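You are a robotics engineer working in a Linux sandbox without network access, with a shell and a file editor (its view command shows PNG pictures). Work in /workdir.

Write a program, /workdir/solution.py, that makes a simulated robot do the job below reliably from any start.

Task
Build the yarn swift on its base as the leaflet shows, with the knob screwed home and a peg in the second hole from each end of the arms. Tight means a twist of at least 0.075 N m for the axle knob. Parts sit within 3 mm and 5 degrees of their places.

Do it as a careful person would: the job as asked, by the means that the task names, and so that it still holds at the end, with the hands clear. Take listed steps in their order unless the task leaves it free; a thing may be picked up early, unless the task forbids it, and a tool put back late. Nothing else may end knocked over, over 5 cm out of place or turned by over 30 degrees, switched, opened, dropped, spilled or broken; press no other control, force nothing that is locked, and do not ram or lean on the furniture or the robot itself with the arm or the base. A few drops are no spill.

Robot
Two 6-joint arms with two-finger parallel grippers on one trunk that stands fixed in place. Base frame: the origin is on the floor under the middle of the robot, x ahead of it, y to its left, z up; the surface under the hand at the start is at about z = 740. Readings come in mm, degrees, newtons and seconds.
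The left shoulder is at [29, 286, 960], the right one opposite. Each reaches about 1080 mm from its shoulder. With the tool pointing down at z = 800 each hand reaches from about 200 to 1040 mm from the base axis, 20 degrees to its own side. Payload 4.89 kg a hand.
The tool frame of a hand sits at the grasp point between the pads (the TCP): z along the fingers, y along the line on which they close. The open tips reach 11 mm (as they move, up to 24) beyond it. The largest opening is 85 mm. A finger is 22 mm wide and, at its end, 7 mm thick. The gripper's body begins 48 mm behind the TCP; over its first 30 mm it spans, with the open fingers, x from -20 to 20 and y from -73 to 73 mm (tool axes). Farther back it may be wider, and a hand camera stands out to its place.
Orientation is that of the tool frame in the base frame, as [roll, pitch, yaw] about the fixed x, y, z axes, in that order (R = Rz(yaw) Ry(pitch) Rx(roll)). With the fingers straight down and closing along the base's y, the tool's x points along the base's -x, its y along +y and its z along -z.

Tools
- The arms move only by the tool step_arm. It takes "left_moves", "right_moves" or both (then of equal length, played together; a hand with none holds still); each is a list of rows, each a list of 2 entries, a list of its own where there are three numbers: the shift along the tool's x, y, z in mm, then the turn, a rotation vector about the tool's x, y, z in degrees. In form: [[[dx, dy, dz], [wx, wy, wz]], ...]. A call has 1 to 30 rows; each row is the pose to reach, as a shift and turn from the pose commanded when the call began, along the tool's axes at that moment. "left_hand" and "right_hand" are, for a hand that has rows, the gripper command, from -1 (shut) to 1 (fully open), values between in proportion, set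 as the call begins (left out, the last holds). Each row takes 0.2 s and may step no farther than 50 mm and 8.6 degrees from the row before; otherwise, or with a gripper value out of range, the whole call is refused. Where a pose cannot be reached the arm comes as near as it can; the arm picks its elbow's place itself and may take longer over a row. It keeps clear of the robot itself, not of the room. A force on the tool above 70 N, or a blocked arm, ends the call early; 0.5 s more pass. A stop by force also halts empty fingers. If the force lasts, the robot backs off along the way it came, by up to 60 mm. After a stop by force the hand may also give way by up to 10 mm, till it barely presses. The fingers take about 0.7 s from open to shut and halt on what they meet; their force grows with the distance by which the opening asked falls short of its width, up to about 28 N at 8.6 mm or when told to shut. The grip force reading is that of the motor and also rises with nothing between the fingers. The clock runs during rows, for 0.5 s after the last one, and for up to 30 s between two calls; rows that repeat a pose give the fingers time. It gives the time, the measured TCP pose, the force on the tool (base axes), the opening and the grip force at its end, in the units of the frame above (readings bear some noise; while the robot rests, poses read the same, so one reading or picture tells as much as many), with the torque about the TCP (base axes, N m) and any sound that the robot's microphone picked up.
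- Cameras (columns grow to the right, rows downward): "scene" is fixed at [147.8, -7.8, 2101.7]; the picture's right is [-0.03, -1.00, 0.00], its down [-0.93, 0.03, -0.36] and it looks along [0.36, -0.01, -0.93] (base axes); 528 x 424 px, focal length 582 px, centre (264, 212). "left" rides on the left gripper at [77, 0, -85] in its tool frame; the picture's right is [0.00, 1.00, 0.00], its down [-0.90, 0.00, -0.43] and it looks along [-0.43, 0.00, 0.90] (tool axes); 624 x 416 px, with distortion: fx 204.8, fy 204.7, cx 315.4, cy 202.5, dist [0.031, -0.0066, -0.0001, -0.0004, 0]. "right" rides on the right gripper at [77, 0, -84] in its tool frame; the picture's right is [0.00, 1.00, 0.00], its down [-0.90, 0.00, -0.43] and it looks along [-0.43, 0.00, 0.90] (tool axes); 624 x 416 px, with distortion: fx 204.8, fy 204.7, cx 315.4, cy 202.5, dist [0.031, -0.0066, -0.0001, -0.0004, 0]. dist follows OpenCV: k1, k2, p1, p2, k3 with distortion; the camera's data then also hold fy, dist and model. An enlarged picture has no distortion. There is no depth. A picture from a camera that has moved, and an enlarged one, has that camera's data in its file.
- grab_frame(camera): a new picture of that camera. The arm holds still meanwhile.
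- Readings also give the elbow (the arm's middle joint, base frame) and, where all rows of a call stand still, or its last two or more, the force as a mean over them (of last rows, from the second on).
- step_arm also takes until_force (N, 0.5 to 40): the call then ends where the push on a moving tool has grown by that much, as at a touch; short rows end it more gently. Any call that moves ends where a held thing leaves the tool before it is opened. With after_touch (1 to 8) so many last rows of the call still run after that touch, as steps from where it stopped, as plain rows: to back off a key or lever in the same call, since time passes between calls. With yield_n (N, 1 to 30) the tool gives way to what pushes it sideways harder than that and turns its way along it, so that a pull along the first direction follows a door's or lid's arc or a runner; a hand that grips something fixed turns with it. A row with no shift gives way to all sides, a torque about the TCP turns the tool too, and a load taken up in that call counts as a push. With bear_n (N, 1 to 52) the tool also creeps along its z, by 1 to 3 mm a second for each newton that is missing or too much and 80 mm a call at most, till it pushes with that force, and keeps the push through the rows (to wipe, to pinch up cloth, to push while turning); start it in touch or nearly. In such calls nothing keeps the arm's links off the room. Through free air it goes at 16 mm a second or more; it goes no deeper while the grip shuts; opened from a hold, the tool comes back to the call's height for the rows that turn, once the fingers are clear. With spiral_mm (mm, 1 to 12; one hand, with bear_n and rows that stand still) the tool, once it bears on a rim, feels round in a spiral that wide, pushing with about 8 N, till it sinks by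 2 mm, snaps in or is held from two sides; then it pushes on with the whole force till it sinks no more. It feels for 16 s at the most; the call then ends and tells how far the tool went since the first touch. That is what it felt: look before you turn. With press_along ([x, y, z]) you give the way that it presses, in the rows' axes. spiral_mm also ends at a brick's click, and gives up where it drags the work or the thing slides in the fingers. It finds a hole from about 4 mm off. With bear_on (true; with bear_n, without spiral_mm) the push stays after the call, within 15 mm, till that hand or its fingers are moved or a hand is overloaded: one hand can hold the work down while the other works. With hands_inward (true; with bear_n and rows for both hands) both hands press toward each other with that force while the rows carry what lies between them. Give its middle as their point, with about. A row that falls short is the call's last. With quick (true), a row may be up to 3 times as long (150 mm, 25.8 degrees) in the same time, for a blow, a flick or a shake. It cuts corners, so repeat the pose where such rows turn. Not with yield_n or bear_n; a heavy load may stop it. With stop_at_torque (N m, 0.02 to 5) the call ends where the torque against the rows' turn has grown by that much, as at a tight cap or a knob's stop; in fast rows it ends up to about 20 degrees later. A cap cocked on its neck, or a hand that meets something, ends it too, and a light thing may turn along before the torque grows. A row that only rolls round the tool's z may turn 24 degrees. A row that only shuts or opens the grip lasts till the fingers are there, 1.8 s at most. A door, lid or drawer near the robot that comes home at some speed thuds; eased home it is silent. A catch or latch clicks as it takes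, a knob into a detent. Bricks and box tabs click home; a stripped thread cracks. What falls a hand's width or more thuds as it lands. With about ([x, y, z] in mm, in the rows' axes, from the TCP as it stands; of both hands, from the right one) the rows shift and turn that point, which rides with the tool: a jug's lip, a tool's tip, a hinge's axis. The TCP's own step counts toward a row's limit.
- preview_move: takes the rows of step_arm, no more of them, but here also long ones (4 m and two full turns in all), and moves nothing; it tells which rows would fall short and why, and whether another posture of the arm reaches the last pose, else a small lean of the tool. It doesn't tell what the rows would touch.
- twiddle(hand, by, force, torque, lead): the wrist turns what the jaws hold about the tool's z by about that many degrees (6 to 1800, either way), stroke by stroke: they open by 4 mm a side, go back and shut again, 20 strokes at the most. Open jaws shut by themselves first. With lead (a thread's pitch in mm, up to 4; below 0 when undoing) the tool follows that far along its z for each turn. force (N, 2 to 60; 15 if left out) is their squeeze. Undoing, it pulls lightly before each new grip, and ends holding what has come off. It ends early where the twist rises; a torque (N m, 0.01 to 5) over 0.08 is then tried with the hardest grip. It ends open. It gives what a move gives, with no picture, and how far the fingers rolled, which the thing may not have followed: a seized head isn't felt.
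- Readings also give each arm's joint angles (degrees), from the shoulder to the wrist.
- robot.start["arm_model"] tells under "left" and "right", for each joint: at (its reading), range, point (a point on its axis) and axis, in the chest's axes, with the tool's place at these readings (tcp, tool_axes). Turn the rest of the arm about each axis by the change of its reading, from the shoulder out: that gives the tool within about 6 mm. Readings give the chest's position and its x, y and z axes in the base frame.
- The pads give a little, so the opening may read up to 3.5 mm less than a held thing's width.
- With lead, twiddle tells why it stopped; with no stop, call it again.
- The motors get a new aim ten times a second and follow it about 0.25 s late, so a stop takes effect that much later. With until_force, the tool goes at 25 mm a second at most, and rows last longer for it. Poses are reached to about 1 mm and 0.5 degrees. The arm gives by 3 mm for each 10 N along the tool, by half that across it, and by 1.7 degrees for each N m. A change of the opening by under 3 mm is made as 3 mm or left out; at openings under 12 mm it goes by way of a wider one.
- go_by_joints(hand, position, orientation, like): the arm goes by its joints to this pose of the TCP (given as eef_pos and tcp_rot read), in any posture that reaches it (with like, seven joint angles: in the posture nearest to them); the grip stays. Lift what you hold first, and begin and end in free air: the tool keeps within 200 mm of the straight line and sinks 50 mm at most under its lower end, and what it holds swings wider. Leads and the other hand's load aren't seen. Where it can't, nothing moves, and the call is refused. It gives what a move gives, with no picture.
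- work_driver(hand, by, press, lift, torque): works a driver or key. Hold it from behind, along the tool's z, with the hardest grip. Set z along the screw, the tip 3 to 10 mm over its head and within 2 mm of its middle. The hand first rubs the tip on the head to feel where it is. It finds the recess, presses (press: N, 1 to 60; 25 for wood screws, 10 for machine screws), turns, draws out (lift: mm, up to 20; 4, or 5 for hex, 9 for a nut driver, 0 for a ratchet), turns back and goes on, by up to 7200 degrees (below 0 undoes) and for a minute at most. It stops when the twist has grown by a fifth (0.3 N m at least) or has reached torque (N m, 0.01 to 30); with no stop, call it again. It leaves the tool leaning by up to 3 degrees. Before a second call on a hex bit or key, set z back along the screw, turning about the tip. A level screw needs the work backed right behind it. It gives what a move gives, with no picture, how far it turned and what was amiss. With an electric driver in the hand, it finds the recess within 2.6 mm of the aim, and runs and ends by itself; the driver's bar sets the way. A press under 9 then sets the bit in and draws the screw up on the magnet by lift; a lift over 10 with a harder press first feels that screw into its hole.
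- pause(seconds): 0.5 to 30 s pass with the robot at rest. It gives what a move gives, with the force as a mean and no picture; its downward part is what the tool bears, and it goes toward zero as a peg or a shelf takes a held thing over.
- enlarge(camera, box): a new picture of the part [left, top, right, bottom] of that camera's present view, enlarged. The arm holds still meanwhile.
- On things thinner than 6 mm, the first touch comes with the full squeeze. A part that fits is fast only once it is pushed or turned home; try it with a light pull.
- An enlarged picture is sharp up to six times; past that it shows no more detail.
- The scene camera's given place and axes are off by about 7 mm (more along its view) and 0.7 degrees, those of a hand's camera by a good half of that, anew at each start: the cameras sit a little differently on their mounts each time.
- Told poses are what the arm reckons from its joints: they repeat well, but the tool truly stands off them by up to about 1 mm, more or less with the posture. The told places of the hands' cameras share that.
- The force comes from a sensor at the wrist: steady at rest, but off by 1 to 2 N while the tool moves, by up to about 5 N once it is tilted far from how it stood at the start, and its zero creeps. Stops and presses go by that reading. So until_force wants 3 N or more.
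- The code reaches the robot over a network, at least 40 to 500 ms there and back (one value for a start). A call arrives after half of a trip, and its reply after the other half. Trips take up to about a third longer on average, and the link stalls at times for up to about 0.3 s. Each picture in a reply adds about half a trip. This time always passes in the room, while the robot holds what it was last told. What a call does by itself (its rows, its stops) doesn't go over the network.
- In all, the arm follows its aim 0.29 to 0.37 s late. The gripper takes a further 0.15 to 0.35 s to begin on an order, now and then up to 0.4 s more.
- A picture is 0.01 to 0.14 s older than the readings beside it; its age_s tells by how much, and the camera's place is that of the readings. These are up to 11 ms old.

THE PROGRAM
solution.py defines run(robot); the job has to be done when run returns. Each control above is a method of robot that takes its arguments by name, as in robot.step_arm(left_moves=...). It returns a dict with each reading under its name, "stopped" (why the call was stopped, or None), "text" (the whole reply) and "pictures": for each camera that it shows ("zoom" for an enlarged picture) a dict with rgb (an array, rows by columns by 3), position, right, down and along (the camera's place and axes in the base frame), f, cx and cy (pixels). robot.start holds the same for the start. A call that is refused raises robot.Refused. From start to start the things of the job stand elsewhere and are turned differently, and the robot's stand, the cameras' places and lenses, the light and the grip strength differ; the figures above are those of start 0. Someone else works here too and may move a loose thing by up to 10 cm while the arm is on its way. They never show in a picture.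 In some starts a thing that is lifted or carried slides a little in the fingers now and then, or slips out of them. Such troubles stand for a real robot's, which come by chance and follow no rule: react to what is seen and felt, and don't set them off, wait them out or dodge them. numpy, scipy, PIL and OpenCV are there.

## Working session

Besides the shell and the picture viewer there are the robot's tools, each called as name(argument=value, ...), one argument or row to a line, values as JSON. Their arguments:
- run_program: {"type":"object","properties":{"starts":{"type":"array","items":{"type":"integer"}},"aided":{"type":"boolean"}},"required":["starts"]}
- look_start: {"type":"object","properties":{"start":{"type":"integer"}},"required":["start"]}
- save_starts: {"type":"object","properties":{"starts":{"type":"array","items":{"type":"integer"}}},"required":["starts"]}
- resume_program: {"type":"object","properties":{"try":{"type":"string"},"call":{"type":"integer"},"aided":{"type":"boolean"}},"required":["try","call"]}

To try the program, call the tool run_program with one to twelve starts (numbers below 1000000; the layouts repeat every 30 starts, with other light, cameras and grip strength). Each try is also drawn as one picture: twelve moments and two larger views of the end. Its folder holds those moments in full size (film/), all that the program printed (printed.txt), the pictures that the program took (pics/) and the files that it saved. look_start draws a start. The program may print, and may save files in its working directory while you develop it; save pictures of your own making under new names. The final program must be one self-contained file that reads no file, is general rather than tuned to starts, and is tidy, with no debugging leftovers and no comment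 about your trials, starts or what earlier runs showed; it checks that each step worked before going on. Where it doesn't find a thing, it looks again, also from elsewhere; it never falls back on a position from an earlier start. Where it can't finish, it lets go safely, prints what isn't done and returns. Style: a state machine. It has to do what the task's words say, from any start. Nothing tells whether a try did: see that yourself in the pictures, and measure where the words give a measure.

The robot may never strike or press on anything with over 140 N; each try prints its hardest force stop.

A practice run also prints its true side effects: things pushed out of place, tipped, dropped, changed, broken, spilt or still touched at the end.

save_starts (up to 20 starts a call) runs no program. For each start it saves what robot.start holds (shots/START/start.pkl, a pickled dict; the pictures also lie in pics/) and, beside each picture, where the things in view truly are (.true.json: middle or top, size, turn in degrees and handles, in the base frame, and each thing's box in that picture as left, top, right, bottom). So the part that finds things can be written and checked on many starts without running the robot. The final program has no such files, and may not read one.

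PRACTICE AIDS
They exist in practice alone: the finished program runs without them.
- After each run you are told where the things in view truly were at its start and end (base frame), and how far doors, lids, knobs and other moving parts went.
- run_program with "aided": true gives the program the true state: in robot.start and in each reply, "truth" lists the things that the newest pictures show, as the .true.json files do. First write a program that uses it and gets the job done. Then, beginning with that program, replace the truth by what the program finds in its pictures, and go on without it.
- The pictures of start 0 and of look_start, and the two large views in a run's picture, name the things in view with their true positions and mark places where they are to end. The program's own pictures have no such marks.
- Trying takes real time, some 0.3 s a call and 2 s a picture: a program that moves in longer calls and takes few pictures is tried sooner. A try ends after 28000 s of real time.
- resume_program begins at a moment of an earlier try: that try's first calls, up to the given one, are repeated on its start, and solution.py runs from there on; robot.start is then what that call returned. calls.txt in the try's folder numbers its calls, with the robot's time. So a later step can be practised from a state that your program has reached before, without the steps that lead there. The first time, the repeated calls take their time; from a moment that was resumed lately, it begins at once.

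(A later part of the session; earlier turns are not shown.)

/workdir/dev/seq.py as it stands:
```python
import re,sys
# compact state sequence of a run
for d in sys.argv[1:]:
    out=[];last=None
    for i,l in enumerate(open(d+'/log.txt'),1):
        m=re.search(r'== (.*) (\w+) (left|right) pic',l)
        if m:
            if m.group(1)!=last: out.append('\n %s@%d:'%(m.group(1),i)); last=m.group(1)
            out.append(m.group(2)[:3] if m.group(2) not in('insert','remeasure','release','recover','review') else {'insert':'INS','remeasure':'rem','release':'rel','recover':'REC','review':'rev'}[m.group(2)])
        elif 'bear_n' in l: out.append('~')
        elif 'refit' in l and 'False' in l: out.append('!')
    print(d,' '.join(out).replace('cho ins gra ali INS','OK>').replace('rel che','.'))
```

run_program(
  starts=[153,163,150,151,152,154,156,157,159,162,165,166],
  aided=true,
)

```text
start 153: the program ran to its end; ended at 1034 s after 485 calls; force stops 0; side effects: none; picture: runs/028_start153/film.png
truly, at the start (base frame, mm): cross foot middle [643.0, 202.0, 761.0], turned -18.0 degrees; swift hub middle [481.0, -328.0, 765.0], turned -83.0 degrees; swift arm middle [659.0, 319.0, 758.0], turned 1.0 degrees; swift arm middle [658.0, 382.0, 758.0], turned 1.0 degrees; skein peg middle [723.0, -293.0, 807.0], turned -93.0 degrees; yarn rest middle [567.0, -340.0, 755.0], turned -108.0 degrees; skein peg middle [720.0, -339.0, 807.0], turned -93.0 degrees; yarn rest middle [576.0, -417.0, 755.0], turned 85.0 degrees; skein peg middle [718.0, -385.0, 807.0], turned -93.0 degrees; yarn rest middle [659.0, -278.0, 755.0], turned 132.0 degrees; skein peg middle [715.0, -430.0, 807.0], turned -93.0 degrees; yarn rest middle [645.0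, -358.0, 755.0], turned -99.0 degrees; axle knob middle [475.0, -465.0, 752.0], turned -19.0 degrees; fittings board middle [604.0, -355.0, 754.0], turned -93.0 degrees; arm board middle [659.0, 314.0, 746.0], turned -89.0 degrees; swift base middle [652.0, -50.0, 786.0], turned -90.0 degrees
truly, at the end (base frame, mm): cross foot middle [648.0, -49.0, 752.0], turned 0.0 degrees; swift hub middle [648.0, -49.0, 781.0], turned -53.0 degrees; swift arm middle [648.0, -49.0, 809.0], turned -45.0 degrees; swift arm middle [648.0, -49.0, 809.0], turned 44.0 degrees; skein peg middle [555.0, -140.0, 858.0], turned -78.0 degrees; yarn rest middle [742.0, 42.0, 826.0], turned -157.0 degrees; skein peg middle [557.0, 44.0, 858.0], turned -11.0 degrees; yarn rest middle [739.0, -142.0, 826.0], turned 67.0 degrees; skein peg middle [740.0, -142.0, 858.0], turned -55.0 degrees; yarn rest middle [556.0, -139.0, 826.0], turned -91.0 degrees; skein peg middle [741.0, 42.0, 858.0], turned -55.0 degrees; yarn rest middle [558.0, 43.0, 826.0], turned -144.0 degrees; axle knob middle [648.0, -49.0, 830.0], turned 16.0 degrees; fittings board middle [604.0, -355.0, 754.0], turned -93.0 degrees; arm board middle [659.0, 314.0, 746.0], turned -89.0 degrees
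cross foot: the left hand was stopped: stopped in row 4 (left hand): the held thing left the tool; the commanded pose is now the measured one
The yarn swift is built.

start 163: the program ran to its end; ended at 306 s after 162 calls; force stops 0; side effects: none; picture: runs/028_start163/film.png
truly, at the start (base frame, mm): cross foot middle [780.0, 333.0, 762.0], turned -6.0 degrees; swift hub middle [664.0, -234.0, 765.0], turned 79.0 degrees; swift arm middle [805.0, 438.0, 758.0], turned 5.0 degrees; swift arm middle [799.0, 500.0, 758.0], turned 5.0 degrees; skein peg middle [878.0, -144.0, 807.0], turned -86.0 degrees; yarn rest middle [707.0, -160.0, 755.0], turned -172.0 degrees; skein peg middle [881.0, -190.0, 807.0], turned -86.0 degrees; yarn rest middle [742.0, -262.0, 755.0], turned -86.0 degrees; skein peg middle [884.0, -236.0, 807.0], turned -86.0 degrees; yarn rest middle [805.0, -178.0, 755.0], turned -86.0 degrees; skein peg middle [887.0, -282.0, 807.0], turned -86.0 degrees; yarn rest middle [807.0, -246.0, 755.0], turned 85.0 degrees; axle knob middle [658.0, -309.0, 758.0], turned -176.0 degrees; fittings board middle [768.0, -221.0, 754.0], turned -86.0 degrees; swift base middle [802.0, 100.0, 786.0], turned -90.0 degrees; arm board middle [805.0, 433.0, 746.0], turned -85.0 degrees
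truly, at the end (base frame, mm): cross foot middle [802.0, 100.0, 752.0], turned 0.0 degrees; swift hub middle [802.0, 100.0, 781.0], turned 108.0 degrees; swift arm middle [801.0, 99.0, 809.0], turned -45.0 degrees; swift arm middle [801.0, 99.0, 809.0], turned 45.0 degrees; skein peg middle [878.0, -144.0, 807.0], turned -86.0 degrees; yarn rest middle [707.0, -160.0, 755.0], turned -172.0 degrees; skein peg middle [881.0, -190.0, 807.0], turned -86.0 degrees; yarn rest middle [742.0, -262.0, 755.0], turned -86.0 degrees; skein peg middle [884.0, -236.0, 807.0], turned -86.0 degrees; yarn rest middle [805.0, -178.0, 755.0], turned -86.0 degrees; skein peg middle [887.0, -282.0, 807.0], turned -86.0 degrees; yarn rest middle [807.0, -246.0, 755.0], turned 85.0 degrees; axle knob middle [658.0, -309.0, 758.0], turned -176.0 degrees; fittings board middle [768.0, -221.0, 754.0], turned -86.0 degrees; towel middle [1111.0, -462.0, 760.0], its own corners [[1165.0, -548.0, 741.0], [1160.0, -450.0, 741.0], [1072.0, -395.0, 741.0], [1044.0, -466.0, 741.0]], 17% lying open; swift base middle [801.0, 100.0, 786.0], turned -90.0 degrees
= f(s, *a, **k)
  File "solution.py", line 1333, in plan_relay
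    if cost < np.inf and (self.wrong_face(part, grip.tool) or self.relay_spot(hand, part, grip, 14)):
                                                              ~~~~~~~~~~~~~~~^^^^^^^^^^^^^^^^^^^^^^
  File "solution.py", line 1343, in relay_spot
    for lie in upright + [LYING] * (part.kind == "peg" or part.kind not in BARS and grip.tool.axis[2] > -0.5):
                         ~~~~~~~~^~~~~~~~~~~~~~~~~~~~~~~~~~~~~~~~~~~~~~~~~~~~~~~~~~~~~~~~~~~~~~~~~~~~~~~~~~~~
TypeError: can't multiply sequence by non-int of type 'numpy.bool'

start 150: the program ran to its end; ended at 1176 s after 483 calls; force stops 0; side effects: none; picture: runs/028_start150/film.png
truly, at the start (base frame, mm): cross foot middle [612.0, 218.0, 760.0], turned 5.0 degrees; swift hub middle [502.0, -304.0, 765.0], turned -44.0 degrees; swift arm middle [647.0, 288.0, 758.0], turned 5.0 degrees; swift arm middle [642.0, 350.0, 758.0], turned 5.0 degrees; skein peg middle [732.0, -301.0, 807.0], turned -88.0 degrees; yarn rest middle [604.0, -316.0, 755.0], turned 96.0 degrees; skein peg middle [734.0, -347.0, 807.0], turned -88.0 degrees; yarn rest middle [594.0, -415.0, 755.0], turned -88.0 degrees; skein peg middle [736.0, -393.0, 807.0], turned -88.0 degrees; yarn rest middle [658.0, -333.0, 755.0], turned -88.0 degrees; skein peg middle [738.0, -439.0, 807.0], turned -88.0 degrees; yarn rest middle [662.0, -413.0, 755.0], turned -88.0 degrees; axle knob middle [522.0, -423.0, 758.0], turned -88.0 degrees; fittings board middle [620.0, -374.0, 754.0], turned -88.0 degrees; arm board middle [647.0, 283.0, 746.0], turned -85.0 degrees; swift base middle [652.0, -50.0, 786.0], turned -90.0 degrees
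truly, at the end (base frame, mm): cross foot middle [652.0, -50.0, 752.0], turned 0.0 degrees; swift hub middle [652.0, -50.0, 781.0], turned -10.0 degrees; swift arm middle [652.0, -50.0, 809.0], turned -44.0 degrees; swift arm middle [652.0, -50.0, 809.0], turned 46.0 degrees; skein peg middle [561.0, -143.0, 858.0], turned -109.0 degrees; yarn rest middle [745.0, -141.0, 826.0], turned 61.0 degrees; skein peg middle [558.0, 40.0, 858.0], turned -32.0 degrees; yarn rest middle [742.0, 43.0, 826.0], turned -144.0 degrees; skein peg middle [742.0, 43.0, 858.0], turned -55.0 degrees; yarn rest middle [561.0, -144.0, 826.0], turned -33.0 degrees; skein peg middle [745.0, -141.0, 858.0], turned -57.0 degrees; yarn rest middle [559.0, 40.0, 826.0], turned -118.0 degrees; axle knob middle [652.0, -50.0, 830.0], turned -54.0 degrees; fittings board middle [620.0, -374.0, 754.0], turned -88.0 degrees
knob: the right hand was stopped: stopped in row 5 (right hand): the held thing left the tool; the commanded pose is now the measured one
The yarn swift is built.

start 151: the program ran to its end; ended at 1022 s after 481 calls; force stops 0; side effects: none; picture: runs/028_start151/film.png
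truly, at the start (base frame, mm): cross foot middle [676.0, 167.0, 760.0], turned -171.0 degrees; swift hub middle [535.0, -371.0, 765.0], turned -154.0 degrees; swift arm middle [652.0, 225.0, 758.0], turned 5.0 degrees; swift arm middle [646.0, 288.0, 758.0], turned 5.0 degrees; skein peg middle [723.0, -273.0, 807.0], turned -75.0 degrees; yarn rest middle [593.0, -339.0, 755.0], turned -75.0 degrees; skein peg middle [735.0, -317.0, 807.0], turned -75.0 degrees; yarn rest middle [606.0, -445.0, 755.0], turned -89.0 degrees; skein peg middle [748.0, -361.0, 807.0], turned -75.0 degrees; yarn rest middle [641.0, -303.0, 755.0], turned -153.0 degrees; skein peg middle [760.0, -406.0, 807.0], turned -75.0 degrees; yarn rest middle [684.0, -378.0, 755.0], turned 21.0 degrees; axle knob middle [546.0, -440.0, 758.0], turned -75.0 degrees; arm board middle [652.0, 220.0, 746.0], turned -85.0 degrees; fittings board middle [631.0, -370.0, 754.0], turned -75.0 degrees; swift base middle [652.0, -50.0, 786.0], turned -90.0 degrees
truly, at the end (base frame, mm): cross foot middle [652.0, -50.0, 752.0], turned 180.0 degrees; swift hub middle [652.0, -50.0, 781.0], turned -123.0 degrees; swift arm middle [652.0, -49.0, 809.0], turned -45.0 degrees; swift arm middle [653.0, -49.0, 809.0], turned 45.0 degrees; skein peg middle [744.0, 43.0, 858.0], turned -56.0 degrees; yarn rest middle [745.0, 43.0, 826.0], turned -121.0 degrees; skein peg middle [745.0, -140.0, 858.0], turned -78.0 degrees; yarn rest middle [745.0, -140.0, 826.0], turned -91.0 degrees; skein peg middle [560.0, 42.0, 858.0], turned -11.0 degrees; yarn rest middle [561.0, 42.0, 826.0], turned -157.0 degrees; skein peg middle [561.0, -142.0, 858.0], turned -56.0 degrees; yarn rest middle [561.0, -142.0, 826.0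], turned 74.0 degrees; axle knob middle [652.0, -49.0, 830.0], turned -17.0 degrees; fittings board middle [631.0, -370.0, 754.0], turned -75.0 degrees
The yarn swift is built.

start 152: the program ran to its end; ended at 1035 s after 483 calls; force stops 0; side effects: none; picture: runs/028_start152/film.png
truly, at the start (base frame, mm): cross foot middle [715.0, 170.0, 761.0], turned 177.0 degrees; swift hub middle [627.0, -400.0, 765.0], turned -82.0 degrees; swift arm middle [768.0, 256.0, 758.0], turned -5.0 degrees; swift arm middle [773.0, 319.0, 758.0], turned -5.0 degrees; skein peg middle [837.0, -350.0, 807.0], turned -82.0 degrees; yarn rest middle [699.0, -399.0, 755.0], turned -82.0 degrees; skein peg middle [843.0, -396.0, 807.0], turned -82.0 degrees; yarn rest middle [708.0, -510.0, 755.0], turned -99.0 degrees; skein peg middle [850.0, -442.0, 807.0], turned -82.0 degrees; yarn rest middle [767.0, -390.0, 755.0], turned -82.0 degrees; skein peg middle [856.0, -487.0, 807.0], turned -82.0 degrees; yarn rest middle [778.0, -469.0, 755.0], turned -82.0 degrees; axle knob middle [654.0, -511.0, 758.0], turned 102.0 degrees; fittings board middle [733.0, -435.0, 754.0], turned -82.0 degrees; arm board middle [768.0, 251.0, 746.0], turned -95.0 degrees; swift base middle [752.0, -100.0, 786.0], turned -90.0 degrees
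truly, at the end (base frame, mm): cross foot middle [751.0, -99.0, 752.0], turned -180.0 degrees; swift hub middle [751.0, -99.0, 781.0], turned -66.0 degrees; swift arm middle [750.0, -99.0, 809.0], turned -45.0 degrees; swift arm middle [750.0, -99.0, 809.0], turned -135.0 degrees; skein peg middle [841.0, -7.0, 858.0], turned -75.0 degrees; yarn rest middle [841.0, -7.0, 826.0], turned -86.0 degrees; skein peg middle [842.0, -191.0, 858.0], turned -11.0 degrees; yarn rest middle [842.0, -191.0, 826.0], turned -114.0 degrees; skein peg middle [658.0, -8.0, 858.0], turned -48.0 degrees; yarn rest middle [658.0, -8.0, 826.0], turned -88.0 degrees; skein peg middle [659.0, -192.0, 858.0], turned -56.0 degrees; yarn rest middle [659.0, -192.0, 826.0], turned 11.0 degrees; axle knob middle [750.0, -99.0, 830.0], turned 100.0 degrees
yarn rest 1: the right hand was stopped: stopped in row 7 (right hand): the held thing left the tool; the commanded pose is now the measured one
The yarn swift is built.

start 154: the program ran to its end; ended at 988 s after 462 calls; force stops 0; side effects: none; picture: runs/028_start154/film.png
truly, at the start (base frame, mm): cross foot middle [677.0, 375.0, 760.0], turned 1.0 degrees; swift hub middle [596.0, -133.0, 765.0], turned -94.0 degrees; swift arm middle [716.0, 443.0, 758.0], turned 1.0 degrees; swift arm middle [715.0, 506.0, 758.0], turned 1.0 degrees; skein peg middle [812.0, -131.0, 807.0], turned -94.0 degrees; yarn rest middle [669.0, -121.0, 755.0], turned 84.0 degrees; skein peg middle [809.0, -177.0, 807.0], turned -94.0 degrees; yarn rest middle [649.0, -210.0, 755.0], turned 10.0 degrees; skein peg middle [805.0, -222.0, 807.0], turned -94.0 degrees; yarn rest middle [735.0, -154.0, 755.0], turned -94.0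 degrees; skein peg middle [802.0, -268.0, 807.0], turned -94.0 degrees; yarn rest middle [728.0, -273.0, 755.0], turned -153.0 degrees; axle knob middle [576.0, -271.0, 758.0], turned -64.0 degrees; fittings board middle [692.0, -191.0, 754.0], turned -94.0 degrees; arm board middle [716.0, 438.0, 746.0], turned -89.0 degrees; swift base middle [702.0, 100.0, 786.0], turned -90.0 degrees
truly, at the end (base frame, mm): cross foot middle [702.0, 100.0, 752.0], turned 0.0 degrees; swift hub middle [702.0, 100.0, 781.0], turned -79.0 degrees; swift arm middle [702.0, 99.0, 809.0], turned -46.0 degrees; swift arm middle [702.0, 100.0, 809.0], turned 44.0 degrees; skein peg middle [795.0, 190.0, 858.0], turned -57.0 degrees; yarn rest middle [793.0, 6.0, 826.0], turned -107.0 degrees; skein peg middle [609.0, 9.0, 858.0], turned -79.0 degrees; yarn rest middle [796.0, 190.0, 826.0], turned 69.0 degrees; skein peg middle [611.0, 192.0, 858.0], turned -57.0 degrees; yarn rest middle [608.0, 8.0, 826.0], turned -86.0 degrees; skein peg middle [793.0, 6.0, 858.0], turned -33.0 degrees; yarn rest middle [611.0, 192.0, 826.0], turned 115.0 degrees; axle knob middle [702.0, 100.0, 830.0], turned -49.0 degrees; arm board middle [716.0, 438.0, 746.0], turned -89.0 degrees
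The yarn swift is built.

start 156: the program ran to its end; ended at 955 s after 428 calls; force stops 0; side effects: none; picture: runs/028_start156/film.png
truly, at the start (base frame, mm): cross foot middle [607.0, 198.0, 760.0], turned -8.0 degrees; swift hub middle [497.0, -372.0, 765.0], turned -108.0 degrees; swift arm middle [655.0, 259.0, 758.0], turned -8.0 degrees; swift arm middle [663.0, 322.0, 758.0], turned -8.0 degrees; skein peg middle [724.0, -331.0, 807.0], turned -85.0 degrees; yarn rest middle [574.0, -400.0, 755.0], turned 14.0 degrees; skein peg middle [729.0, -377.0, 807.0], turned -85.0 degrees; yarn rest middle [502.0, -453.0, 755.0], turned 24.0 degrees; skein peg middle [733.0, -423.0, 807.0], turned -85.0 degrees; yarn rest middle [652.0, -367.0, 755.0], turned -85.0 degrees; skein peg middle [737.0, -469.0, 807.0], turned -85.0 degrees; yarn rest middle [660.0, -447.0, 755.0], turned -85.0 degrees; axle knob middle [623.0, -527.0, 752.0], turned -64.0 degrees; fittings board middle [616.0, -411.0, 754.0], turned -85.0 degrees; arm board middle [654.0, 255.0, 746.0], turned -98.0 degrees; swift base middle [652.0, -100.0, 786.0], turned -90.0 degrees
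truly, at the end (base frame, mm): cross foot middle [652.0, -100.0, 752.0], turned 0.0 degrees; swift hub middle [652.0, -100.0, 781.0], turned -74.0 degrees; swift arm middle [652.0, -100.0, 809.0], turned -45.0 degrees; swift arm middle [652.0, -100.0, 809.0], turned 45.0 degrees; skein peg middle [743.0, -192.0, 858.0], turned -45.0 degrees; yarn rest middle [743.0, -192.0, 826.0], turned -9.0 degrees; skein peg middle [745.0, -8.0, 858.0], turned -56.0 degrees; yarn rest middle [745.0, -8.0, 826.0], turned -6.0 degrees; skein peg middle [561.0, -7.0, 858.0], turned -56.0 degrees; yarn rest middle [561.0, -7.0, 826.0], turned -123.0 degrees; skein peg middle [560.0, -191.0, 858.0], turned -57.0 degrees; yarn rest middle [560.0, -191.0, 826.0], turned -6.0 degrees; axle knob middle [652.0, -100.0, 830.0], turned -41.0 degrees; fittings board middle [616.0, -411.0, 754.0], turned -85.0 degrees
The yarn swift is built.

start 157: the program ran to its end; ended at 990 s after 432 calls; force stops 0; side effects: none; picture: runs/028_start157/film.png
truly, at the start (base frame, mm): cross foot middle [590.0, 182.0, 762.0], turned 168.0 degrees; swift hub middle [506.0, -360.0, 765.0], turned 97.0 degrees; swift arm middle [655.0, 295.0, 758.0], turned 0.0 degrees; swift arm middle [654.0, 358.0, 758.0], turned 0.0 degrees; skein peg middle [720.0, -289.0, 807.0], turned -85.0 degrees; yarn rest middle [580.0, -329.0, 755.0], turned -85.0 degrees; skein peg middle [724.0, -335.0, 807.0], turned -85.0 degrees; yarn rest middle [586.0, -409.0, 755.0], turned -85.0 degrees; skein peg middle [727.0, -381.0, 807.0], turned -85.0 degrees; yarn rest middle [648.0, -324.0, 755.0], turned -85.0 degrees; skein peg middle [731.0, -427.0, 807.0], turned -85.0 degrees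; yarn rest middle [654.0, -404.0, 755.0], turned -85.0 degrees; axle knob middle [484.0, -440.0, 758.0], turned 34.0 degrees; fittings board middle [611.0, -367.0, 754.0], turned -85.0 degrees; arm board middle [655.0, 290.0, 746.0], turned -90.0 degrees; swift base middle [652.0, -50.0, 786.0], turned -90.0 degrees
truly, at the end (base frame, mm): cross foot middle [649.0, -51.0, 752.0], turned 180.0 degrees; swift hub middle [649.0, -51.0, 781.0], turned 129.0 degrees; swift arm middle [650.0, -51.0, 809.0], turned -45.0 degrees; swift arm middle [650.0, -51.0, 809.0], turned 44.0 degrees; skein peg middle [557.0, -142.0, 858.0], turned -61.0 degrees; yarn rest middle [740.0, -143.0, 826.0], turned -123.0 degrees; skein peg middle [743.0, 39.0, 858.0], turned -56.0 degrees; yarn rest middle [743.0, 40.0, 826.0], turned -136.0 degrees; skein peg middle [741.0, -143.0, 858.0], turned -81.0 degrees; yarn rest middle [558.0, 40.0, 826.0], turned -137.0 degrees; skein peg middle [558.0, 41.0, 858.0], turned -52.0 degrees; yarn rest middle [557.0, -141.0, 826.0], turned -36.0 degrees; axle knob middle [649.0, -51.0, 830.0], turned 68.0 degrees; fittings board middle [611.0, -367.0, 754.0], turned -85.0 degrees
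The yarn swift is built.

start 159: the program ran to its end; ended at 936 s after 438 calls; force stops 0; side effects: none; picture: runs/028_start159/film.png
truly, at the start (base frame, mm): cross foot middle [628.0, 333.0, 760.0], turned 2.0 degrees; swift hub middle [508.0, -262.0, 765.0], turned 76.0 degrees; swift arm middle [666.0, 401.0, 758.0], turned 2.0 degrees; swift arm middle [664.0, 464.0, 758.0], turned 2.0 degrees; skein peg middle [720.0, -202.0, 807.0], turned -88.0 degrees; yarn rest middle [578.0, -237.0, 755.0], turned -88.0 degrees; skein peg middle [722.0, -248.0, 807.0], turned -88.0 degrees; yarn rest middle [562.0, -347.0, 755.0], turned -96.0 degrees; skein peg middle [724.0, -294.0, 807.0], turned -88.0 degrees; yarn rest middle [648.0, -210.0, 755.0], turned -8.0 degrees; skein peg middle [726.0, -340.0, 807.0], turned -88.0 degrees; yarn rest middle [642.0, -337.0, 755.0], turned 31.0 degrees; axle knob middle [486.0, -333.0, 758.0], turned 132.0 degrees; fittings board middle [608.0, -276.0, 754.0], turned -88.0 degrees; arm board middle [666.0, 396.0, 746.0], turned -88.0 degrees; swift base middle [652.0, 50.0, 786.0], turned -90.0 degrees
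truly, at the end (base frame, mm): cross foot middle [652.0, 49.0, 752.0], turned 0.0 degrees; swift hub middle [652.0, 49.0, 781.0], turned 107.0 degrees; swift arm middle [652.0, 49.0, 809.0], turned -45.0 degrees; swift arm middle [651.0, 49.0, 809.0], turned 45.0 degrees; skein peg middle [559.0, -42.0, 858.0], turned -79.0 degrees; yarn rest middle [743.0, -42.0, 826.0], turned -140.0 degrees; skein peg middle [560.0, 141.0, 858.0], turned -57.0 degrees; yarn rest middle [744.0, 141.0, 826.0], turned -117.0 degrees; skein peg middle [743.0, -43.0, 858.0], turned -79.0 degrees; yarn rest middle [559.0, -41.0, 826.0], turned 29.0 degrees; skein peg middle [744.0, 141.0, 858.0], turned -57.0 degrees; yarn rest middle [561.0, 141.0, 826.0], turned -32.0 degrees; axle knob middle [652.0, 49.0, 830.0], turned 177.0 degrees; arm board middle [666.0, 396.0, 746.0], turned -88.0 degrees
The yarn swift is built.

start 162: the program ran to its end; ended at 946 s after 429 calls; force stops 0; side effects: none; picture: runs/028_start162/film.png
truly, at the start (base frame, mm): cross foot middle [695.0, 187.0, 760.0], turned 5.0 degrees; swift hub middle [563.0, -343.0, 765.0], turned -94.0 degrees; swift arm middle [729.0, 257.0, 758.0], turned 5.0 degrees; swift arm middle [723.0, 320.0, 758.0], turned 5.0 degrees; skein peg middle [778.0, -340.0, 807.0], turned -94.0 degrees; yarn rest middle [643.0, -377.0, 755.0], turned -80.0 degrees; skein peg middle [775.0, -386.0, 807.0], turned -94.0 degrees; yarn rest middle [578.0, -409.0, 755.0], turned -9.0 degrees; skein peg middle [771.0, -432.0, 807.0], turned -94.0 degrees; yarn rest middle [711.0, -369.0, 755.0], turned -161.0 degrees; skein peg middle [768.0, -478.0, 807.0], turned -94.0 degrees; yarn rest middle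 [698.0, -476.0, 755.0], turned 170.0 degrees; axle knob middle [570.0, -466.0, 758.0], turned 48.0 degrees; fittings board middle [658.0, -400.0, 754.0], turned -94.0 degrees; arm board middle [729.0, 252.0, 746.0], turned -85.0 degrees; swift base middle [702.0, -100.0, 786.0], turned -90.0 degrees
truly, at the end (base frame, mm): cross foot middle [702.0, -100.0, 752.0], turned 0.0 degrees; swift hub middle [702.0, -100.0, 781.0], turned -62.0 degrees; swift arm middle [701.0, -100.0, 809.0], turned -45.0 degrees; swift arm middle [701.0, -100.0, 809.0], turned 44.0 degrees; skein peg middle [608.0, -190.0, 858.0], turned -80.0 degrees; yarn rest middle [793.0, -191.0, 826.0], turned -157.0 degrees; skein peg middle [610.0, -7.0, 858.0], turned -56.0 degrees; yarn rest middle [795.0, -10.0, 826.0], turned -59.0 degrees; skein peg middle [793.0, -192.0, 858.0], turned -79.0 degrees; yarn rest middle [611.0, -7.0, 826.0], turned 159.0 degrees; skein peg middle [795.0, -10.0, 858.0], turned -80.0 degrees; yarn rest middle [608.0, -190.0, 826.0], turned -87.0 degrees; axle knob middle [702.0, -100.0, 830.0], turned 129.0 degrees; fittings board middle [658.0, -401.0, 754.0], turned -94.0 degrees
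The yarn swift is built.

start 165: the program ran to its end; ended at 298 s after 162 calls; force stops 0; side effects: none; picture: runs/028_start165/film.png
truly, at the start (base frame, mm): cross foot middle [751.0, 362.0, 760.0], turned -7.0 degrees; swift hub middle [665.0, -195.0, 765.0], turned -105.0 degrees; swift arm middle [799.0, 423.0, 758.0], turned -7.0 degrees; swift arm middle [807.0, 486.0, 758.0], turned -7.0 degrees; skein peg middle [897.0, -151.0, 807.0], turned -90.0 degrees; yarn rest middle [754.0, -180.0, 755.0], turned -90.0 degrees; skein peg middle [897.0, -197.0, 807.0], turned -90.0 degrees; yarn rest middle [754.0, -260.0, 755.0], turned -90.0 degrees; skein peg middle [897.0, -243.0, 807.0], turned -90.0 degrees; yarn rest middle [822.0, -180.0, 755.0], turned -90.0 degrees; skein peg middle [897.0, -289.0, 807.0], turned -90.0 degrees; yarn rest middle [822.0, -260.0, 755.0], turned -90.0 degrees; axle knob middle [702.0, -303.0, 758.0], turned 18.0 degrees; arm board middle [799.0, 419.0, 746.0], turned -97.0 degrees
truly, at the end (base frame, mm): cross foot middle [802.0, 100.0, 752.0], turned 0.0 degrees; swift hub middle [802.0, 100.0, 781.0], turned -79.0 degrees; swift arm middle [803.0, 99.0, 809.0], turned -45.0 degrees; swift arm middle [802.0, 99.0, 809.0], turned 45.0 degrees; skein peg middle [897.0, -151.0, 807.0], turned -90.0 degrees; yarn rest middle [754.0, -180.0, 755.0], turned -90.0 degrees; skein peg middle [897.0, -197.0, 807.0], turned -90.0 degrees; yarn rest middle [754.0, -260.0, 755.0], turned -90.0 degrees; skein peg middle [897.0, -243.0, 807.0], turned -90.0 degrees; yarn rest middle [822.0, -180.0, 755.0], turned -90.0 degrees; skein peg middle [897.0, -289.0, 807.0], turned -90.0 degrees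; yarn rest middle [822.0, -260.0, 755.0], turned -90.0 degrees; axle knob middle [702.0, -303.0, 758.0], turned 18.0 degrees; fittings board middle [782.0, -220.0, 754.0], turned -90.0 degrees; towel middle [1111.0, -462.0, 760.0], its own corners [[1165.0, -548.0, 741.0], [1160.0, -450.0, 741.0], [1072.0, -395.0, 741.0], [1044.0, -466.0, 741.0]], 17% lying open; swift base middle [802.0, 100.0, 786.0], turned -90.0 degrees
= f(s, *a, **k)
  File "solution.py", line 1333, in plan_relay
    if cost < np.inf and (self.wrong_face(part, grip.tool) or self.relay_spot(hand, part, grip, 14)):
                                                              ~~~~~~~~~~~~~~~^^^^^^^^^^^^^^^^^^^^^^
  File "solution.py", line 1343, in relay_spot
    for lie in upright + [LYING] * (part.kind == "peg" or part.kind not in BARS and grip.tool.axis[2] > -0.5):
                         ~~~~~~~~^~~~~~~~~~~~~~~~~~~~~~~~~~~~~~~~~~~~~~~~~~~~~~~~~~~~~~~~~~~~~~~~~~~~~~~~~~~~
TypeError: can't multiply sequence by non-int of type 'numpy.bool'

start 166: the program ran to its end; ended at 1030 s after 446 calls; force stops 0; side effects: none; picture: runs/028_start166/film.png
truly, at the start (base frame, mm): cross foot middle [772.0, 226.0, 762.0], turned -161.0 degrees; swift hub middle [621.0, -264.0, 765.0], turned -90.0 degrees; swift arm middle [747.0, 321.0, 758.0], turned 3.0 degrees; swift arm middle [744.0, 384.0, 758.0], turned 3.0 degrees; skein peg middle [836.0, -247.0, 807.0], turned -90.0 degrees; yarn rest middle [688.0, -254.0, 755.0], turned 88.0 degrees; skein peg middle [836.0, -293.0, 807.0], turned -90.0 degrees; yarn rest middle [693.0, -355.0, 755.0], turned -90.0 degrees; skein peg middle [836.0, -339.0, 807.0], turned -90.0 degrees; yarn rest middle [759.0, -247.0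, 755.0], turned 10.0 degrees; skein peg middle [835.0, -385.0, 807.0], turned -90.0 degrees; yarn rest middle [764.0, -377.0, 755.0], turned -15.0 degrees; axle knob middle [621.0, -359.0, 758.0], turned -90.0 degrees; arm board middle [748.0, 316.0, 746.0], turned -87.0 degrees; fittings board middle [721.0, -315.0, 754.0], turned -90.0 degrees; swift base middle [752.0, 0.0, 786.0], turned -90.0 degrees
truly, at the end (base frame, mm): cross foot middle [752.0, 0.0, 752.0], turned 180.0 degrees; swift hub middle [752.0, 0.0, 781.0], turned -78.0 degrees; swift arm middle [752.0, 0.0, 809.0], turned -45.0 degrees; swift arm middle [752.0, 0.0, 809.0], turned 44.0 degrees; skein peg middle [659.0, -91.0, 858.0], turned -80.0 degrees; yarn rest middle [844.0, -91.0, 826.0], turned -2.0 degrees; skein peg middle [660.0, 91.0, 858.0], turned -55.0 degrees; yarn rest middle [846.0, 89.0, 826.0], turned -177.0 degrees; skein peg middle [844.0, -92.0, 858.0], turned -79.0 degrees; yarn rest middle [658.0, -91.0, 826.0], turned 25.0 degrees; skein peg middle [845.0, 90.0, 858.0], turned -57.0 degrees; yarn rest middle [660.0, 92.0, 826.0], turned -20.0 degrees; axle knob middle [752.0, -1.0, 830.0], turned -55.0 degrees
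The yarn swift is built.
```

```bash
cd /workdir && cat dev/hook.py && cat dev/mock.py && python dev/seq.py runs/028_* | tr '\n' ' ' | sed 's/runs/\n&/g' | sed 's/@[0-9]*//g' | cut -c1-900
```

```text
# ======================= dev hook (not part of the final program)
import pickle as _pk, time as _tm, traceback as _tb, builtins as _bi
np.set_printoptions(precision=2, suppress=True, linewidth=200)
_VERB = False; _LOG = []; _SHOTS = []; _ST = dict(calls=0, truth={}, state='', clock=0, job=None)
_N = {'cross foot':'foot','swift hub':'hub','swift arm':'arm','skein peg':'peg','yarn rest':'rest','axle knob':'knob','swift base':'base','arm board':'arm tray','fittings board':'fittings tray'}
def _log(*a): _LOG.append('[%d %.0fs] ' % (_ST['calls'], _ST['clock']) + ' '.join(str(x) for x in a))
def _ps(p): return '%s y%.1f ax%s%s' % (p.p, p.yaw, np.round(np.degrees(p.axis[:2]), 1), 'v' if p.axis[2] < 0 else '')
def _tr(kind, p):
    c = [t for t in _ST['truth'].get(kind, [])]
    if not c: return ''
    t = min(c, key=lambda t: norm(np.array(t['centre']) - p))
    return 'T%s y%s t%s' % (np.round(p - np.array(t['centre']) + (34 * Z if kind == 'base' else 0), 1), t['yaw'], t['tilt'])
class _Robot:
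    def __init__(s, r):
        s.r = r; s.start = dict(r.start); s.Refused = r.Refused
        if not {'left', 'right'} <= set(s.start.get('pictures', {})):
            s.start.update(r.pause(seconds=0.5)); s.start['pictures'] = {h: r.grab_frame(camera=h)['pictures'][h] for h in ('left', 'right')}
        s.start.setdefault('arm_model', {'left': {'point': [[60, 420, 0]]}, 'right': {'point': [[60, -420, 0]]}})
    def __getattr__(s, name):
        f = getattr(s.r, name)
        def g(**kw):
            _ST['calls'] += 1
            try: r = f(**kw)
            except Exception as e:
                _log('REFUSED', name, e); raise
            _ST['clock'] = r.get('clock', _ST['clock'])
            if r.get('truth'):
                d = {}
                for t in r['truth']: d.setdefault(_N.get(t['name']), []).append(t)
                _ST['truth'].update(d)
            h = kw.get('hand') or kw.get('camera') or ('left' if 'left_moves' in kw else 'right' if 'right_moves' in kw else _ST['job'].hand.name)
            extra = [l for l in r['text'].split('\n') if l and not l.startswith(('left', 'right', 'chest', 'clock', 'stopped', 'picture', 'hardest'))] if name not in ('enlarge', 'grab_frame') else []
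            if r['stopped'] or extra or any(k in kw for k in ('until_force', 'bear_n')):
                _log('  .', name, {k: v for k, v in kw.items() if 'moves' not in k}, r[h + '_eef_pos'], 'F', r[h + '_ft_force'], 'T', r[h + '_wrist_torque'], 'op', r[h + '_opening'], (r['stopped'] or '')[:60], extra or '')
            if name in ('enlarge', 'grab_frame'):
                H = [x for x in _ST['job'].hands if x.name == h][0]
                pic = dict(r['pictures']['zoom' if name == 'enlarge' else h])
                pic['jpg'] = cv2.imencode('.jpg', pic.pop('rgb'), [1, 97, cv2.IMWRITE_JPEG_SAMPLING_FACTOR, cv2.IMWRITE_JPEG_SAMPLING_FACTOR_444])[1]
                tp = camera_pose(pic) @ H.eye.inv()
                if _VERB: _log('    pic creep', tp.p - H.pose.p, 'vs aim', tp.p - H.aim.p, turn_of(tp.R @ H.aim.R.T))
                pic.update(pose=(tp.p, tp.R), opening=H.opening, hand=h, tag='%s/%s' % (_ST['job'].step_name, _ST['state']), truth=r.get('truth'),
                           mount=(H.mount.p, H.mount.R), cast=H.cast, world=[(t.kind, t.pose.p, t.pose.R) for t in _ST['job'].world.things], hold=H.load and (H.load.kind, H.hold.p, H.hold.R))
                _SHOTS.append(pic)
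            return r
        return g
def _wrap(cls, name, after=None, state=False):
    if not hasattr(cls, name): return
    f = getattr(cls, name)
    def g(s, *a, **k):
        if state: _ST['state'] = name; _log('==', s.step_name, name, s.hand.name, 'pic', len(_SHOTS))
        old = after and after(s, a, None, None)
        r = f(s, *a, **k)
        if after: after(s, a, r, old or True)
        return r
    g.__name__ = name
    setattr(cls, name, g)
_FITS = []
_fp = fit_pose
def fit_pose(*a, **k):
    f = _fp(*a, **k); _FITS.append(f); return f
def _refit(s, a, r, old):
    if old is None: _FITS.clear(); return a[0].pose
    f = ([f for f in _FITS if f.pose is a[0].pose] or [max(_FITS, key=lambda f: f.score)])[0]
    _log('  refit', a[0].kind, r, 's%.2f n%d' % (f.score, f.points), [round(x.score, 2) for x in _FITS] if len(_FITS) > 1 else '', _ps(f.pose), 'd', f.pose.p - old.p, _tr(a[0].kind, f.pose.p))
def _hold(s, a, r, old):
    if old is None: _FITS.clear(); return s.hand.hold
    h = s.hand; f = max(_FITS[1:] or _FITS, key=lambda f: f.score); w = h.pose.inv() @ f.pose
    _log('  hold s%.2f/%.2f' % (_FITS[0].score, f.score), h.hold.p, 'd', h.hold.p - old.p, turn_of(h.hold.R @ old.R.T), 'alt', w.p - old.p, turn_of(w.R @ old.R.T), _tr(h.load.kind, (h.pose @ h.hold).p))
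def _cal(s, a, r, old):
    if old is None: _FITS.clear(); return
    _log('  calibrate', r, [round(f.score, 2) for f in _FITS], _ps(a[0].pose), s.hand.mount.p, turn_of(s.hand.mount.R), 'cast', s.hand.cast)
def _plan(s, a, r, old):
    if old is not None and r and _ST['state'] == 'inspect': _log('  plan', r[0].name, r[1].kind, _ps(r[1].pose), 'grip', GRIPS[r[1].kind].index(r[2]))
def _stock(s, a, r, old):
    if old is None: return [list(s.things)]
    _log('  stock', '; '.join('%s %s' % (t.kind, _ps(t.pose)) for t in s.things if t not in old[0]))
def _susp(s, a, r, old):
    if old is not None: _log('  suspects', a[1], '; '.join(_ps(t.pose) for t in r[:4]), 'TRUTH', [(t['centre'], t['yaw'], t['tilt']) for t in _ST['truth'].get(a[1], [])])
_wrap(World, 'suspects', _susp)
def _leaf(s, a, r, old):
    if old is not None: _log('  leaflet', [_ps(t.pose) for t in s.of_kind('leaflet')])
_wrap(World, 'find_leaflet', _leaf)
def _settle(s, a, r, old):
    if old is None: return [_ST['calls']]
    _log('  settle x%d' % (_ST['calls'] - old[0]), 'goal', a[0].p, 'miss', s.pose.p - a[0].p, turn_of(s.pose.R @ a[0].R.T), 'slack/roll', np.array(s.posture(s.pose)))
_wrap(Job, 'refit', _refit); _wrap(Job, 'measure_hold', _hold); _wrap(Job, 'calibrate', _cal); _wrap(Job, 'plan', _plan); _wrap(Job, 'plan_relay', _plan); _wrap(World, 'take_stock', _stock); _wrap(Hand, 'settle_at', _settle)
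for _n in 'survey choose inspect search grasp align insert screw release check recover finish give_up set_down turn_arms review hand_over push take_stock remeasure reach_knob'.split(): _wrap(Job, _n, state=True)
def print(*a):
    _log('PRINT', *a); _bi.print(*[str(x)[:150] for x in a])
def run(robot):
    t = _tm.time(); job = _ST['job'] = Job(_Robot(robot))
    try:
        if '_custom' in globals(): _custom(job)
        else: job.run()
    except Exception: _log(_tb.format_exc()); _bi.print(_tb.format_exc()[-600:])
    finally:
        _log('real %.0f s cpu %.0f s pics %d' % (_tm.time() - t, _tm.process_time(), len(_SHOTS)))
        open('log.txt', 'w').write('\n'.join(_LOG) + '\n'); _pk.dump(_SHOTS, open('shots.pkl', 'wb'))
"""Offline logic test of solution.py (dev build): ideal arm, ideal vision, random landings of dropped parts."""
import sys,pickle,glob,json,os,time
os.makedirs('/tmp/mock',exist_ok=True); SRC=open('/workdir/solution.py').read(); os.chdir('/tmp/mock')
exec(compile(SRC,'solution.py','exec'))
cv2.setNumThreads(1)
start=int(sys.argv[1]); seed=int(sys.argv[2]) if len(sys.argv)>2 else 0; rng=np.random.default_rng(seed); _rng=np.random.default_rng(seed)
S=pickle.load(open('/workdir/shots/%d/start.pkl'%start,'rb'))
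T={}
for f in glob.glob('/workdir/shots/%d/pics/*.true.json'%start):
    d=json.load(open(f))
    for t in (d if isinstance(d,list) else d['things']):
        if t['name'] in _N: T[t['name'],tuple(t['centre'])]=t
TRUE=[]
for (n,c),t in T.items():
    k=_N[n]; p=np.array(c,float); yaw=t['yaw']
    if k=='base': p[2]=752
    if 'tray' in k: p[2]=748; yaw+=90
    TRUE.append(Thing(k,Pose(p,turn(Z,yaw))))
arms=sorted([t for t in TRUE if t.kind=='arm'],key=lambda t:t.pose.p[1]); arms[1].pose=arms[1].pose@Pose(R=OVERTURNED)
assert len(TRUE)==16,len(TRUE)
for t in TRUE:
    if t.kind=='knob' : t.pose=Pose(t.pose.p*FLAT+758*Z)
TRUE.append(Thing('leaflet',Pose([t for t in TRUE if t.kind=='base'][0].pose.p*FLAT+[215,-40,740],turn(Z,rng.uniform(-10,5))@LEANING)))
def nearest(shape,guess,reach):
    c=[t for t in TRUE if t.shape is shape or (shape is ARM_MIDDLE and t.kind=='arm')]
    t=min(c,key=lambda t:norm(t.pose.p-guess.p)-3*abs(t.pose.R[:,0]@guess.R[:,0]))
    pose=min(equivalents(t.kind,t.pose) if 'tray' not in t.kind and t.kind!='leaflet' else [t.pose],key=lambda p:norm(turn_of(p.R@guess.R.T)))
    if t.kind not in BARS and 'tray' not in t.kind and t.kind!='leaflet': pose=Pose(pose.p,swing(guess.axis,pose.axis)@guess.R)
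    return pose if norm(pose.p-guess.p)<2.5*reach+2 and norm(turn_of(pose.R@guess.R.T))<25 else None
def _fp(views,shape,guess,spread,reach=4.0,others=(),frame=None,calibrate=False):
    p=nearest(shape,guess,reach); return Fit(p,0.75,200) if p else Fit(guess,0.1,200)
def guesses(view,kind,lies,floor,count): return [t.pose for t in TRUE if t.kind==kind and norm((t.pose.p-view.camera.p)[:2])<450]
def standing_pegs(views,floor): return []
def colour_match(*a): return 0.9
def colour_cast(*a): return np.zeros(2)
def land(t):
    """A random resting pose near where it was let go."""
    w=World(); w.things=[x for x in TRUE if x is not t]
    lies={'peg':[LYING],'rest':[UPRIGHT],'hub':[UPRIGHT]*3+[LYING],'knob':[UPRIGHT,OVERTURNED,turn(Y,50)]}.get(t.kind) or [levelled(t.pose).R]*3+[t.pose.R@ON_SIDE,t.pose.R@OVERTURNED]*int(os.environ.get('FLIP',0))
    for n in range(500):
        R=turn(Z,rng.uniform(0,360) if t.kind not in BARS else rng.normal(0,15+n))@lies[rng.integers(len(lies))]
        p=t.pose.p*FLAT+rng.normal(0,30+n/2,3)*FLAT
        for floor in (740,748):
            pose=Pose(p+(floor+0.3-(t.shape.skin@R.T)[:,2].min())*Z,R); pts=pose(t.shape.skin)
            if min(x.shape.distance(x.pose.local(pts)).min() for x in w.things)>0 and pts[:,0].max()<BASE.pose.p[0]+215: t.pose=pose; _log('  LANDS',t.kind,_ps(pose)); return
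BASE=[t for t in TRUE if t.kind=='base'][0]
class Fake:
    Refused=type('Refused',(Exception,),{}); start=S
    def __init__(s):
        s.pose={};s.op={};s.held={};s.eye={};s.clock=0
        for h in('left','right'):
            s.pose[h]=Pose(S[h+'_eef_pos'],Rotation.from_euler('xyz',S[h+'_tcp_rot'],degrees=True).as_matrix()); s.op[h]=85; s.held[h]=None; s.eye[h]=s.pose[h].inv()@camera_pose(S['pictures'][h])
    def reply(s,stopped=None,**k):
        r=dict(stopped=stopped,text='',clock=s.clock,**k)
        for h in s.pose: r.update({h+'_eef_pos':s.pose[h].p.round(2).tolist(),h+'_tcp_rot':Rotation.from_matrix(s.pose[h].R).as_euler('xyz',degrees=True),h+'_opening':s.op[h],h+'_ft_force':[0,0,0],h+'_wrist_torque':[0,0,0]})
        return r
    def grip(s,h,op):
        j=_ST['job']
        if s.held[h] and op>s.op[h]+2:
            t=s.held[h][0]; s.held[h]=None
            if not any(x and x[0] is t for x in s.held.values()):
                if _ST['state']=='align': land(t)
                elif _ST['state']=='set_down':
                    if t.kind in BARS: t.pose=levelled(t.pose)
        if not s.held[h] and op<5 and _ST['state'] not in('survey','push','screw'):
            tip=s.pose[h](15*Z); t=min((t for t in TRUE if 'tray' not in t.kind),key=lambda t:t.shape.distance(t.pose.local([tip]))[0]+20*(t.kind!=j.part.kind))
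            if t.shape.distance(t.pose.local([tip]))[0]<12 and _ST['state']!='align':
                ext=s.pose[h].local(t.skin); s.held[h]=(t,s.pose[h].inv()@t.pose); s.op[h]=float(np.ptp(ext[np.abs(ext[:,0])<12][:,1])); return
        if not s.held[h]: s.op[h]=op
    def step_arm(s,**k):
        j=_ST['job']; stopped=None
        for h in s.pose:
            if h+'_moves' not in k: continue
            rows=k[h+'_moves']; assert 1<=len(rows)<=30; p0=last=s.pose[h]; H=[x for x in j.hands if x.name==h][0]
            if h+'_hand' in k: s.grip(h,(k[h+'_hand']+1)/2*85)
            for d,w in rows:
                p=p0@Pose(d,turn(np.array(w),1)); assert norm(p.p-last.p)<=50 and norm(turn_of(p.R@last.R.T))<=8.6; last=p; s.clock+=0.2
                if H.posture(p)[0]<0 or abs(H.posture(p)[1])>178: _log('  UNREACHABLE',_ST['state'],np.array(H.posture(p)))
                t=s.held[h] and s.held[h][0]
                if t and 'until_force' in k and _ST['state'] in('insert','set_down'):
                    q=p@s.held[h][1]
                    floor=q.p[2]-j.seat(j.step)[0].p[2]-9*(t.kind=='knob') if _ST['state']=='insert' else q(t.shape.skin)[:,2].min()-(748 if any(x.shape.distance(x.pose.local([q.p*FLAT+744*Z]))[0]<0 for x in TRUE if 'tray' in x.kind) else 740)
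                    if floor<0: p=p.moved(-floor*Z); stopped='the force on the tool changed'
                if not t and s.op[h]<5 and 'until_force' in k and _ST['state'] in('survey','screw'):
                    pts=p(gripper_shape(0).skin); d=min(x.shape.distance(x.pose.local(pts)).min() for x in TRUE)
                    if k['until_force']==15: s.dragged.pose=s.dragged.pose.moved((p.p-s.pose[h].p)*FLAT*(0.5 if s.dragged.kind=='peg' else 1))
                    elif d<0: p=p.moved(-d*Z); stopped='force'; s.dragged=min(TRUE,key=lambda x:x.shape.distance(x.pose.local(pts)).min())
                if k.get('until_force')==12:
                    x=min((x for x in TRUE if x.kind==j.part.kind),key=lambda x:norm(x.pose.p-j.shove[3].pose.p)); x.pose=j.shove[3].pose
                s.pose[h]=p
                if t:
                    old=t.pose; t.pose=p@s.held[h][1]
                    if _ST['state']=='turn_arms':
                        for x in TRUE:
                            if x is not t and x.kind in('arm','peg','rest') and x.pose.p[2]>800 and norm((x.pose.p-BASE.pose.p)[:2])<135: x.pose=t.pose@old.inv()@x.pose
                pts=p(gripper_shape(round(s.op[h])).skin)
                if t and _ST['state'] not in('insert','grasp','turn_arms','release','recover'): pts=np.concatenate([pts,t.skin])
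                for x in TRUE:
                    if x is not t and norm(x.pose.p-p.p)<420 and not(_ST['state']=='push' and x.kind==j.part.kind):
                        d=x.shape.distance(x.pose.local(pts)).min()
                        if d<-2.1 or x.shape.distance(x.pose.local(H.wrist(p))).min()<57: _log('  COLLISION',_ST['state'],x.kind,'%.0f'%d)
                if stopped: break
        s.clock+=0.5; return s.reply(stopped)
    def pause(s,seconds): s.clock+=seconds; return s.reply()
    def twiddle(s,hand,**k):
        t=[t for t in TRUE if t.kind=='knob'][0]; t.pose=Pose(BASE.pose.p+78*Z); s.held[hand]=None; s.op[hand]=48
        for x in TRUE:
            if x.kind=='arm': x.pose=Pose(BASE.pose.p,turn(Z,4))@Pose(-BASE.pose.p)@x.pose
        return s.reply('torque')
    def grab_frame(s,camera,box=None):
        c=s.pose[camera]@s.eye[camera]; pic=dict(rgb=np.zeros((16,24,3),np.uint8),position=c.p,right=c.R[:,0],down=c.R[:,1],along=c.R[:,2],f=8,cx=12,cy=8)
        return s.reply(pictures={camera:pic,'zoom':pic})
    enlarge=grab_frame
if os.environ.get('PUT'): exec(os.environ['PUT'])
if os.environ.get('STEPS'): _STEPS,_END=eval(os.environ['STEPS']),99
t0=time.time(); run(Fake()); os.replace('log.txt','log_%d_%d.txt'%(start,seed))
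L='\n'.join(_LOG); print(start,seed,'cpu %.0f'%(time.time()-t0),'collisions',L.count('COLLISION'),'unreachable',L.count('UNREACHABLE'),'set_down',L.count(' set_down '),'turn',L.count(' turn_arms '),'hand_over',L.count(' hand_over '),'push',L.count(' push '))

runs/028_start150   cross foot: sur tak OK> .   hub: OK> ~ .   lower arm: OK> .   upper arm: OK> ~ .   knob: cho ins gra REC sea cho ins gra ! ins ! sea OK> scr ~ .   peg 1: rem OK> .   peg 2: OK> .   peg 3: OK> .   peg 4: OK> .   yarn rest 1: OK> .   yarn rest 2: OK> .   yarn rest 3: OK> .   yarn rest 4: OK> .   last look: cho rem rev 
runs/028_start151   cross foot: sur tak OK> .   hub: OK> .   lower arm: OK> .   upper arm: OK> .   knob: OK> scr ~ .   peg 1: rem OK> .   peg 2: OK> .   peg 3: OK> .   peg 4: OK> .   yarn rest 1: cho ins gra ! ins ! sea ! ! ! OK> .   yarn rest 2: OK> .   yarn rest 3: OK> .   yarn rest 4: OK> .   last look: cho rem rev 
runs/028_start152   cross foot: sur tak OK> .   hub: OK> .   lower arm: OK> .   upper arm: OK> ~ .   knob: cho ins gra ! ins ! sea OK> scr ~ .   peg 1: rem OK> .   peg 2: OK> .   peg 3: OK> .   peg 4: OK> .   yarn rest 1: cho ins gra ali REC sea OK> .   yarn rest 2: OK> .   yarn rest 3: OK> .   yarn rest 4: OK> .   last look: cho rem rev 
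runs/028_start153   cross foot: sur tak cho ins gra ali REC sea OK> .   hub: cho ins gra ! ins ! sea OK> ~ .   lower arm: OK> .   upper arm: OK> .   knob: OK> scr ~ .   peg 1: rem OK> .   peg 2: OK> .   peg 3: OK> .   peg 4: OK> .   yarn rest 1: OK> .   yarn rest 2: OK> .   yarn rest 3: OK> .   yarn rest 4: OK> .   last look: cho rem rev 
runs/028_start154   cross foot: sur tak OK> .   hub: OK> .   lower arm: OK> .   upper arm: OK> .   knob: cho ins gra ! ins ! sea OK> scr ~ .   peg 1: rem OK> .   peg 2: OK> .   peg 3: OK> .   peg 4: OK> .   yarn rest 1: OK> .   yarn rest 2: OK> .   yarn rest 3: OK> .   yarn rest 4: OK> .   last look: cho rem rev ! 
runs/028_start156   cross foot: sur tak OK> .   hub: OK> .   lower arm: OK> .   upper arm: OK> .   knob: OK> scr ~ .   peg 1: rem OK> .   peg 2: OK> .   peg 3: OK> .   peg 4: OK> .   yarn rest 1: OK> .   yarn rest 2: OK> .   yarn rest 3: OK> .   yarn rest 4: OK> .   last look: cho rem rev 
runs/028_start157   cross foot: sur tak OK> .   hub: OK> .   lower arm: OK> .   upper arm: OK> .   knob: OK> scr ~ .   peg 1: rem OK> .   peg 2: OK> .   peg 3: OK> .   peg 4: OK> .   yarn rest 1: OK> .   yarn rest 2: OK> .   yarn rest 3: OK> .   yarn rest 4: OK> .   last look: cho rem rev ! 
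runs/028_start159   cross foot: sur tak OK> .   hub: OK> ~ .   lower arm: OK> .   upper arm: OK> ~ .   knob: OK> scr ~ .   peg 1: rem OK> .   peg 2: OK> .   peg 3: OK> .   peg 4: OK> .   yarn rest 1: OK> .   yarn rest 2: OK> .   yarn rest 3: OK> .   yarn rest 4: OK> .   last look: cho rem rev ! 
runs/028_start162   cross foot: sur tak OK> .   hub: OK> .   lower arm: OK> .   upper arm: OK> .   knob: OK> scr ~ .   peg 1: rem OK> .   peg 2: OK> .   peg 3: OK> .   peg 4: OK> .   yarn rest 1: OK> .   yarn rest 2: OK> .   yarn rest 3: OK> .   yarn rest 4: OK> .   last look: cho rem rev 
runs/028_start163   cross foot: sur tak OK> .   hub: OK> .   lower arm: OK> .   upper arm: OK> ~ .   knob: cho ins 
runs/028_start165   cross foot: sur tak OK> .   hub: OK> ~ .   lower arm: OK> .   upper arm: OK> ~ .   knob: cho ins 
runs/028_start166   cross foot: sur tak OK> .   hub: OK> .   lower arm: OK> .   upper arm: OK> .   knob: OK> scr ~ .   peg 1: rem OK> .   peg 2: OK> .   peg 3: OK> .   peg 4: OK> .   yarn rest 1: OK> .   yarn rest 2: OK> .   yarn rest 3: OK> .   yarn rest 4: OK> .   last look: cho rem rev tur rem rev tur rem rev 
```

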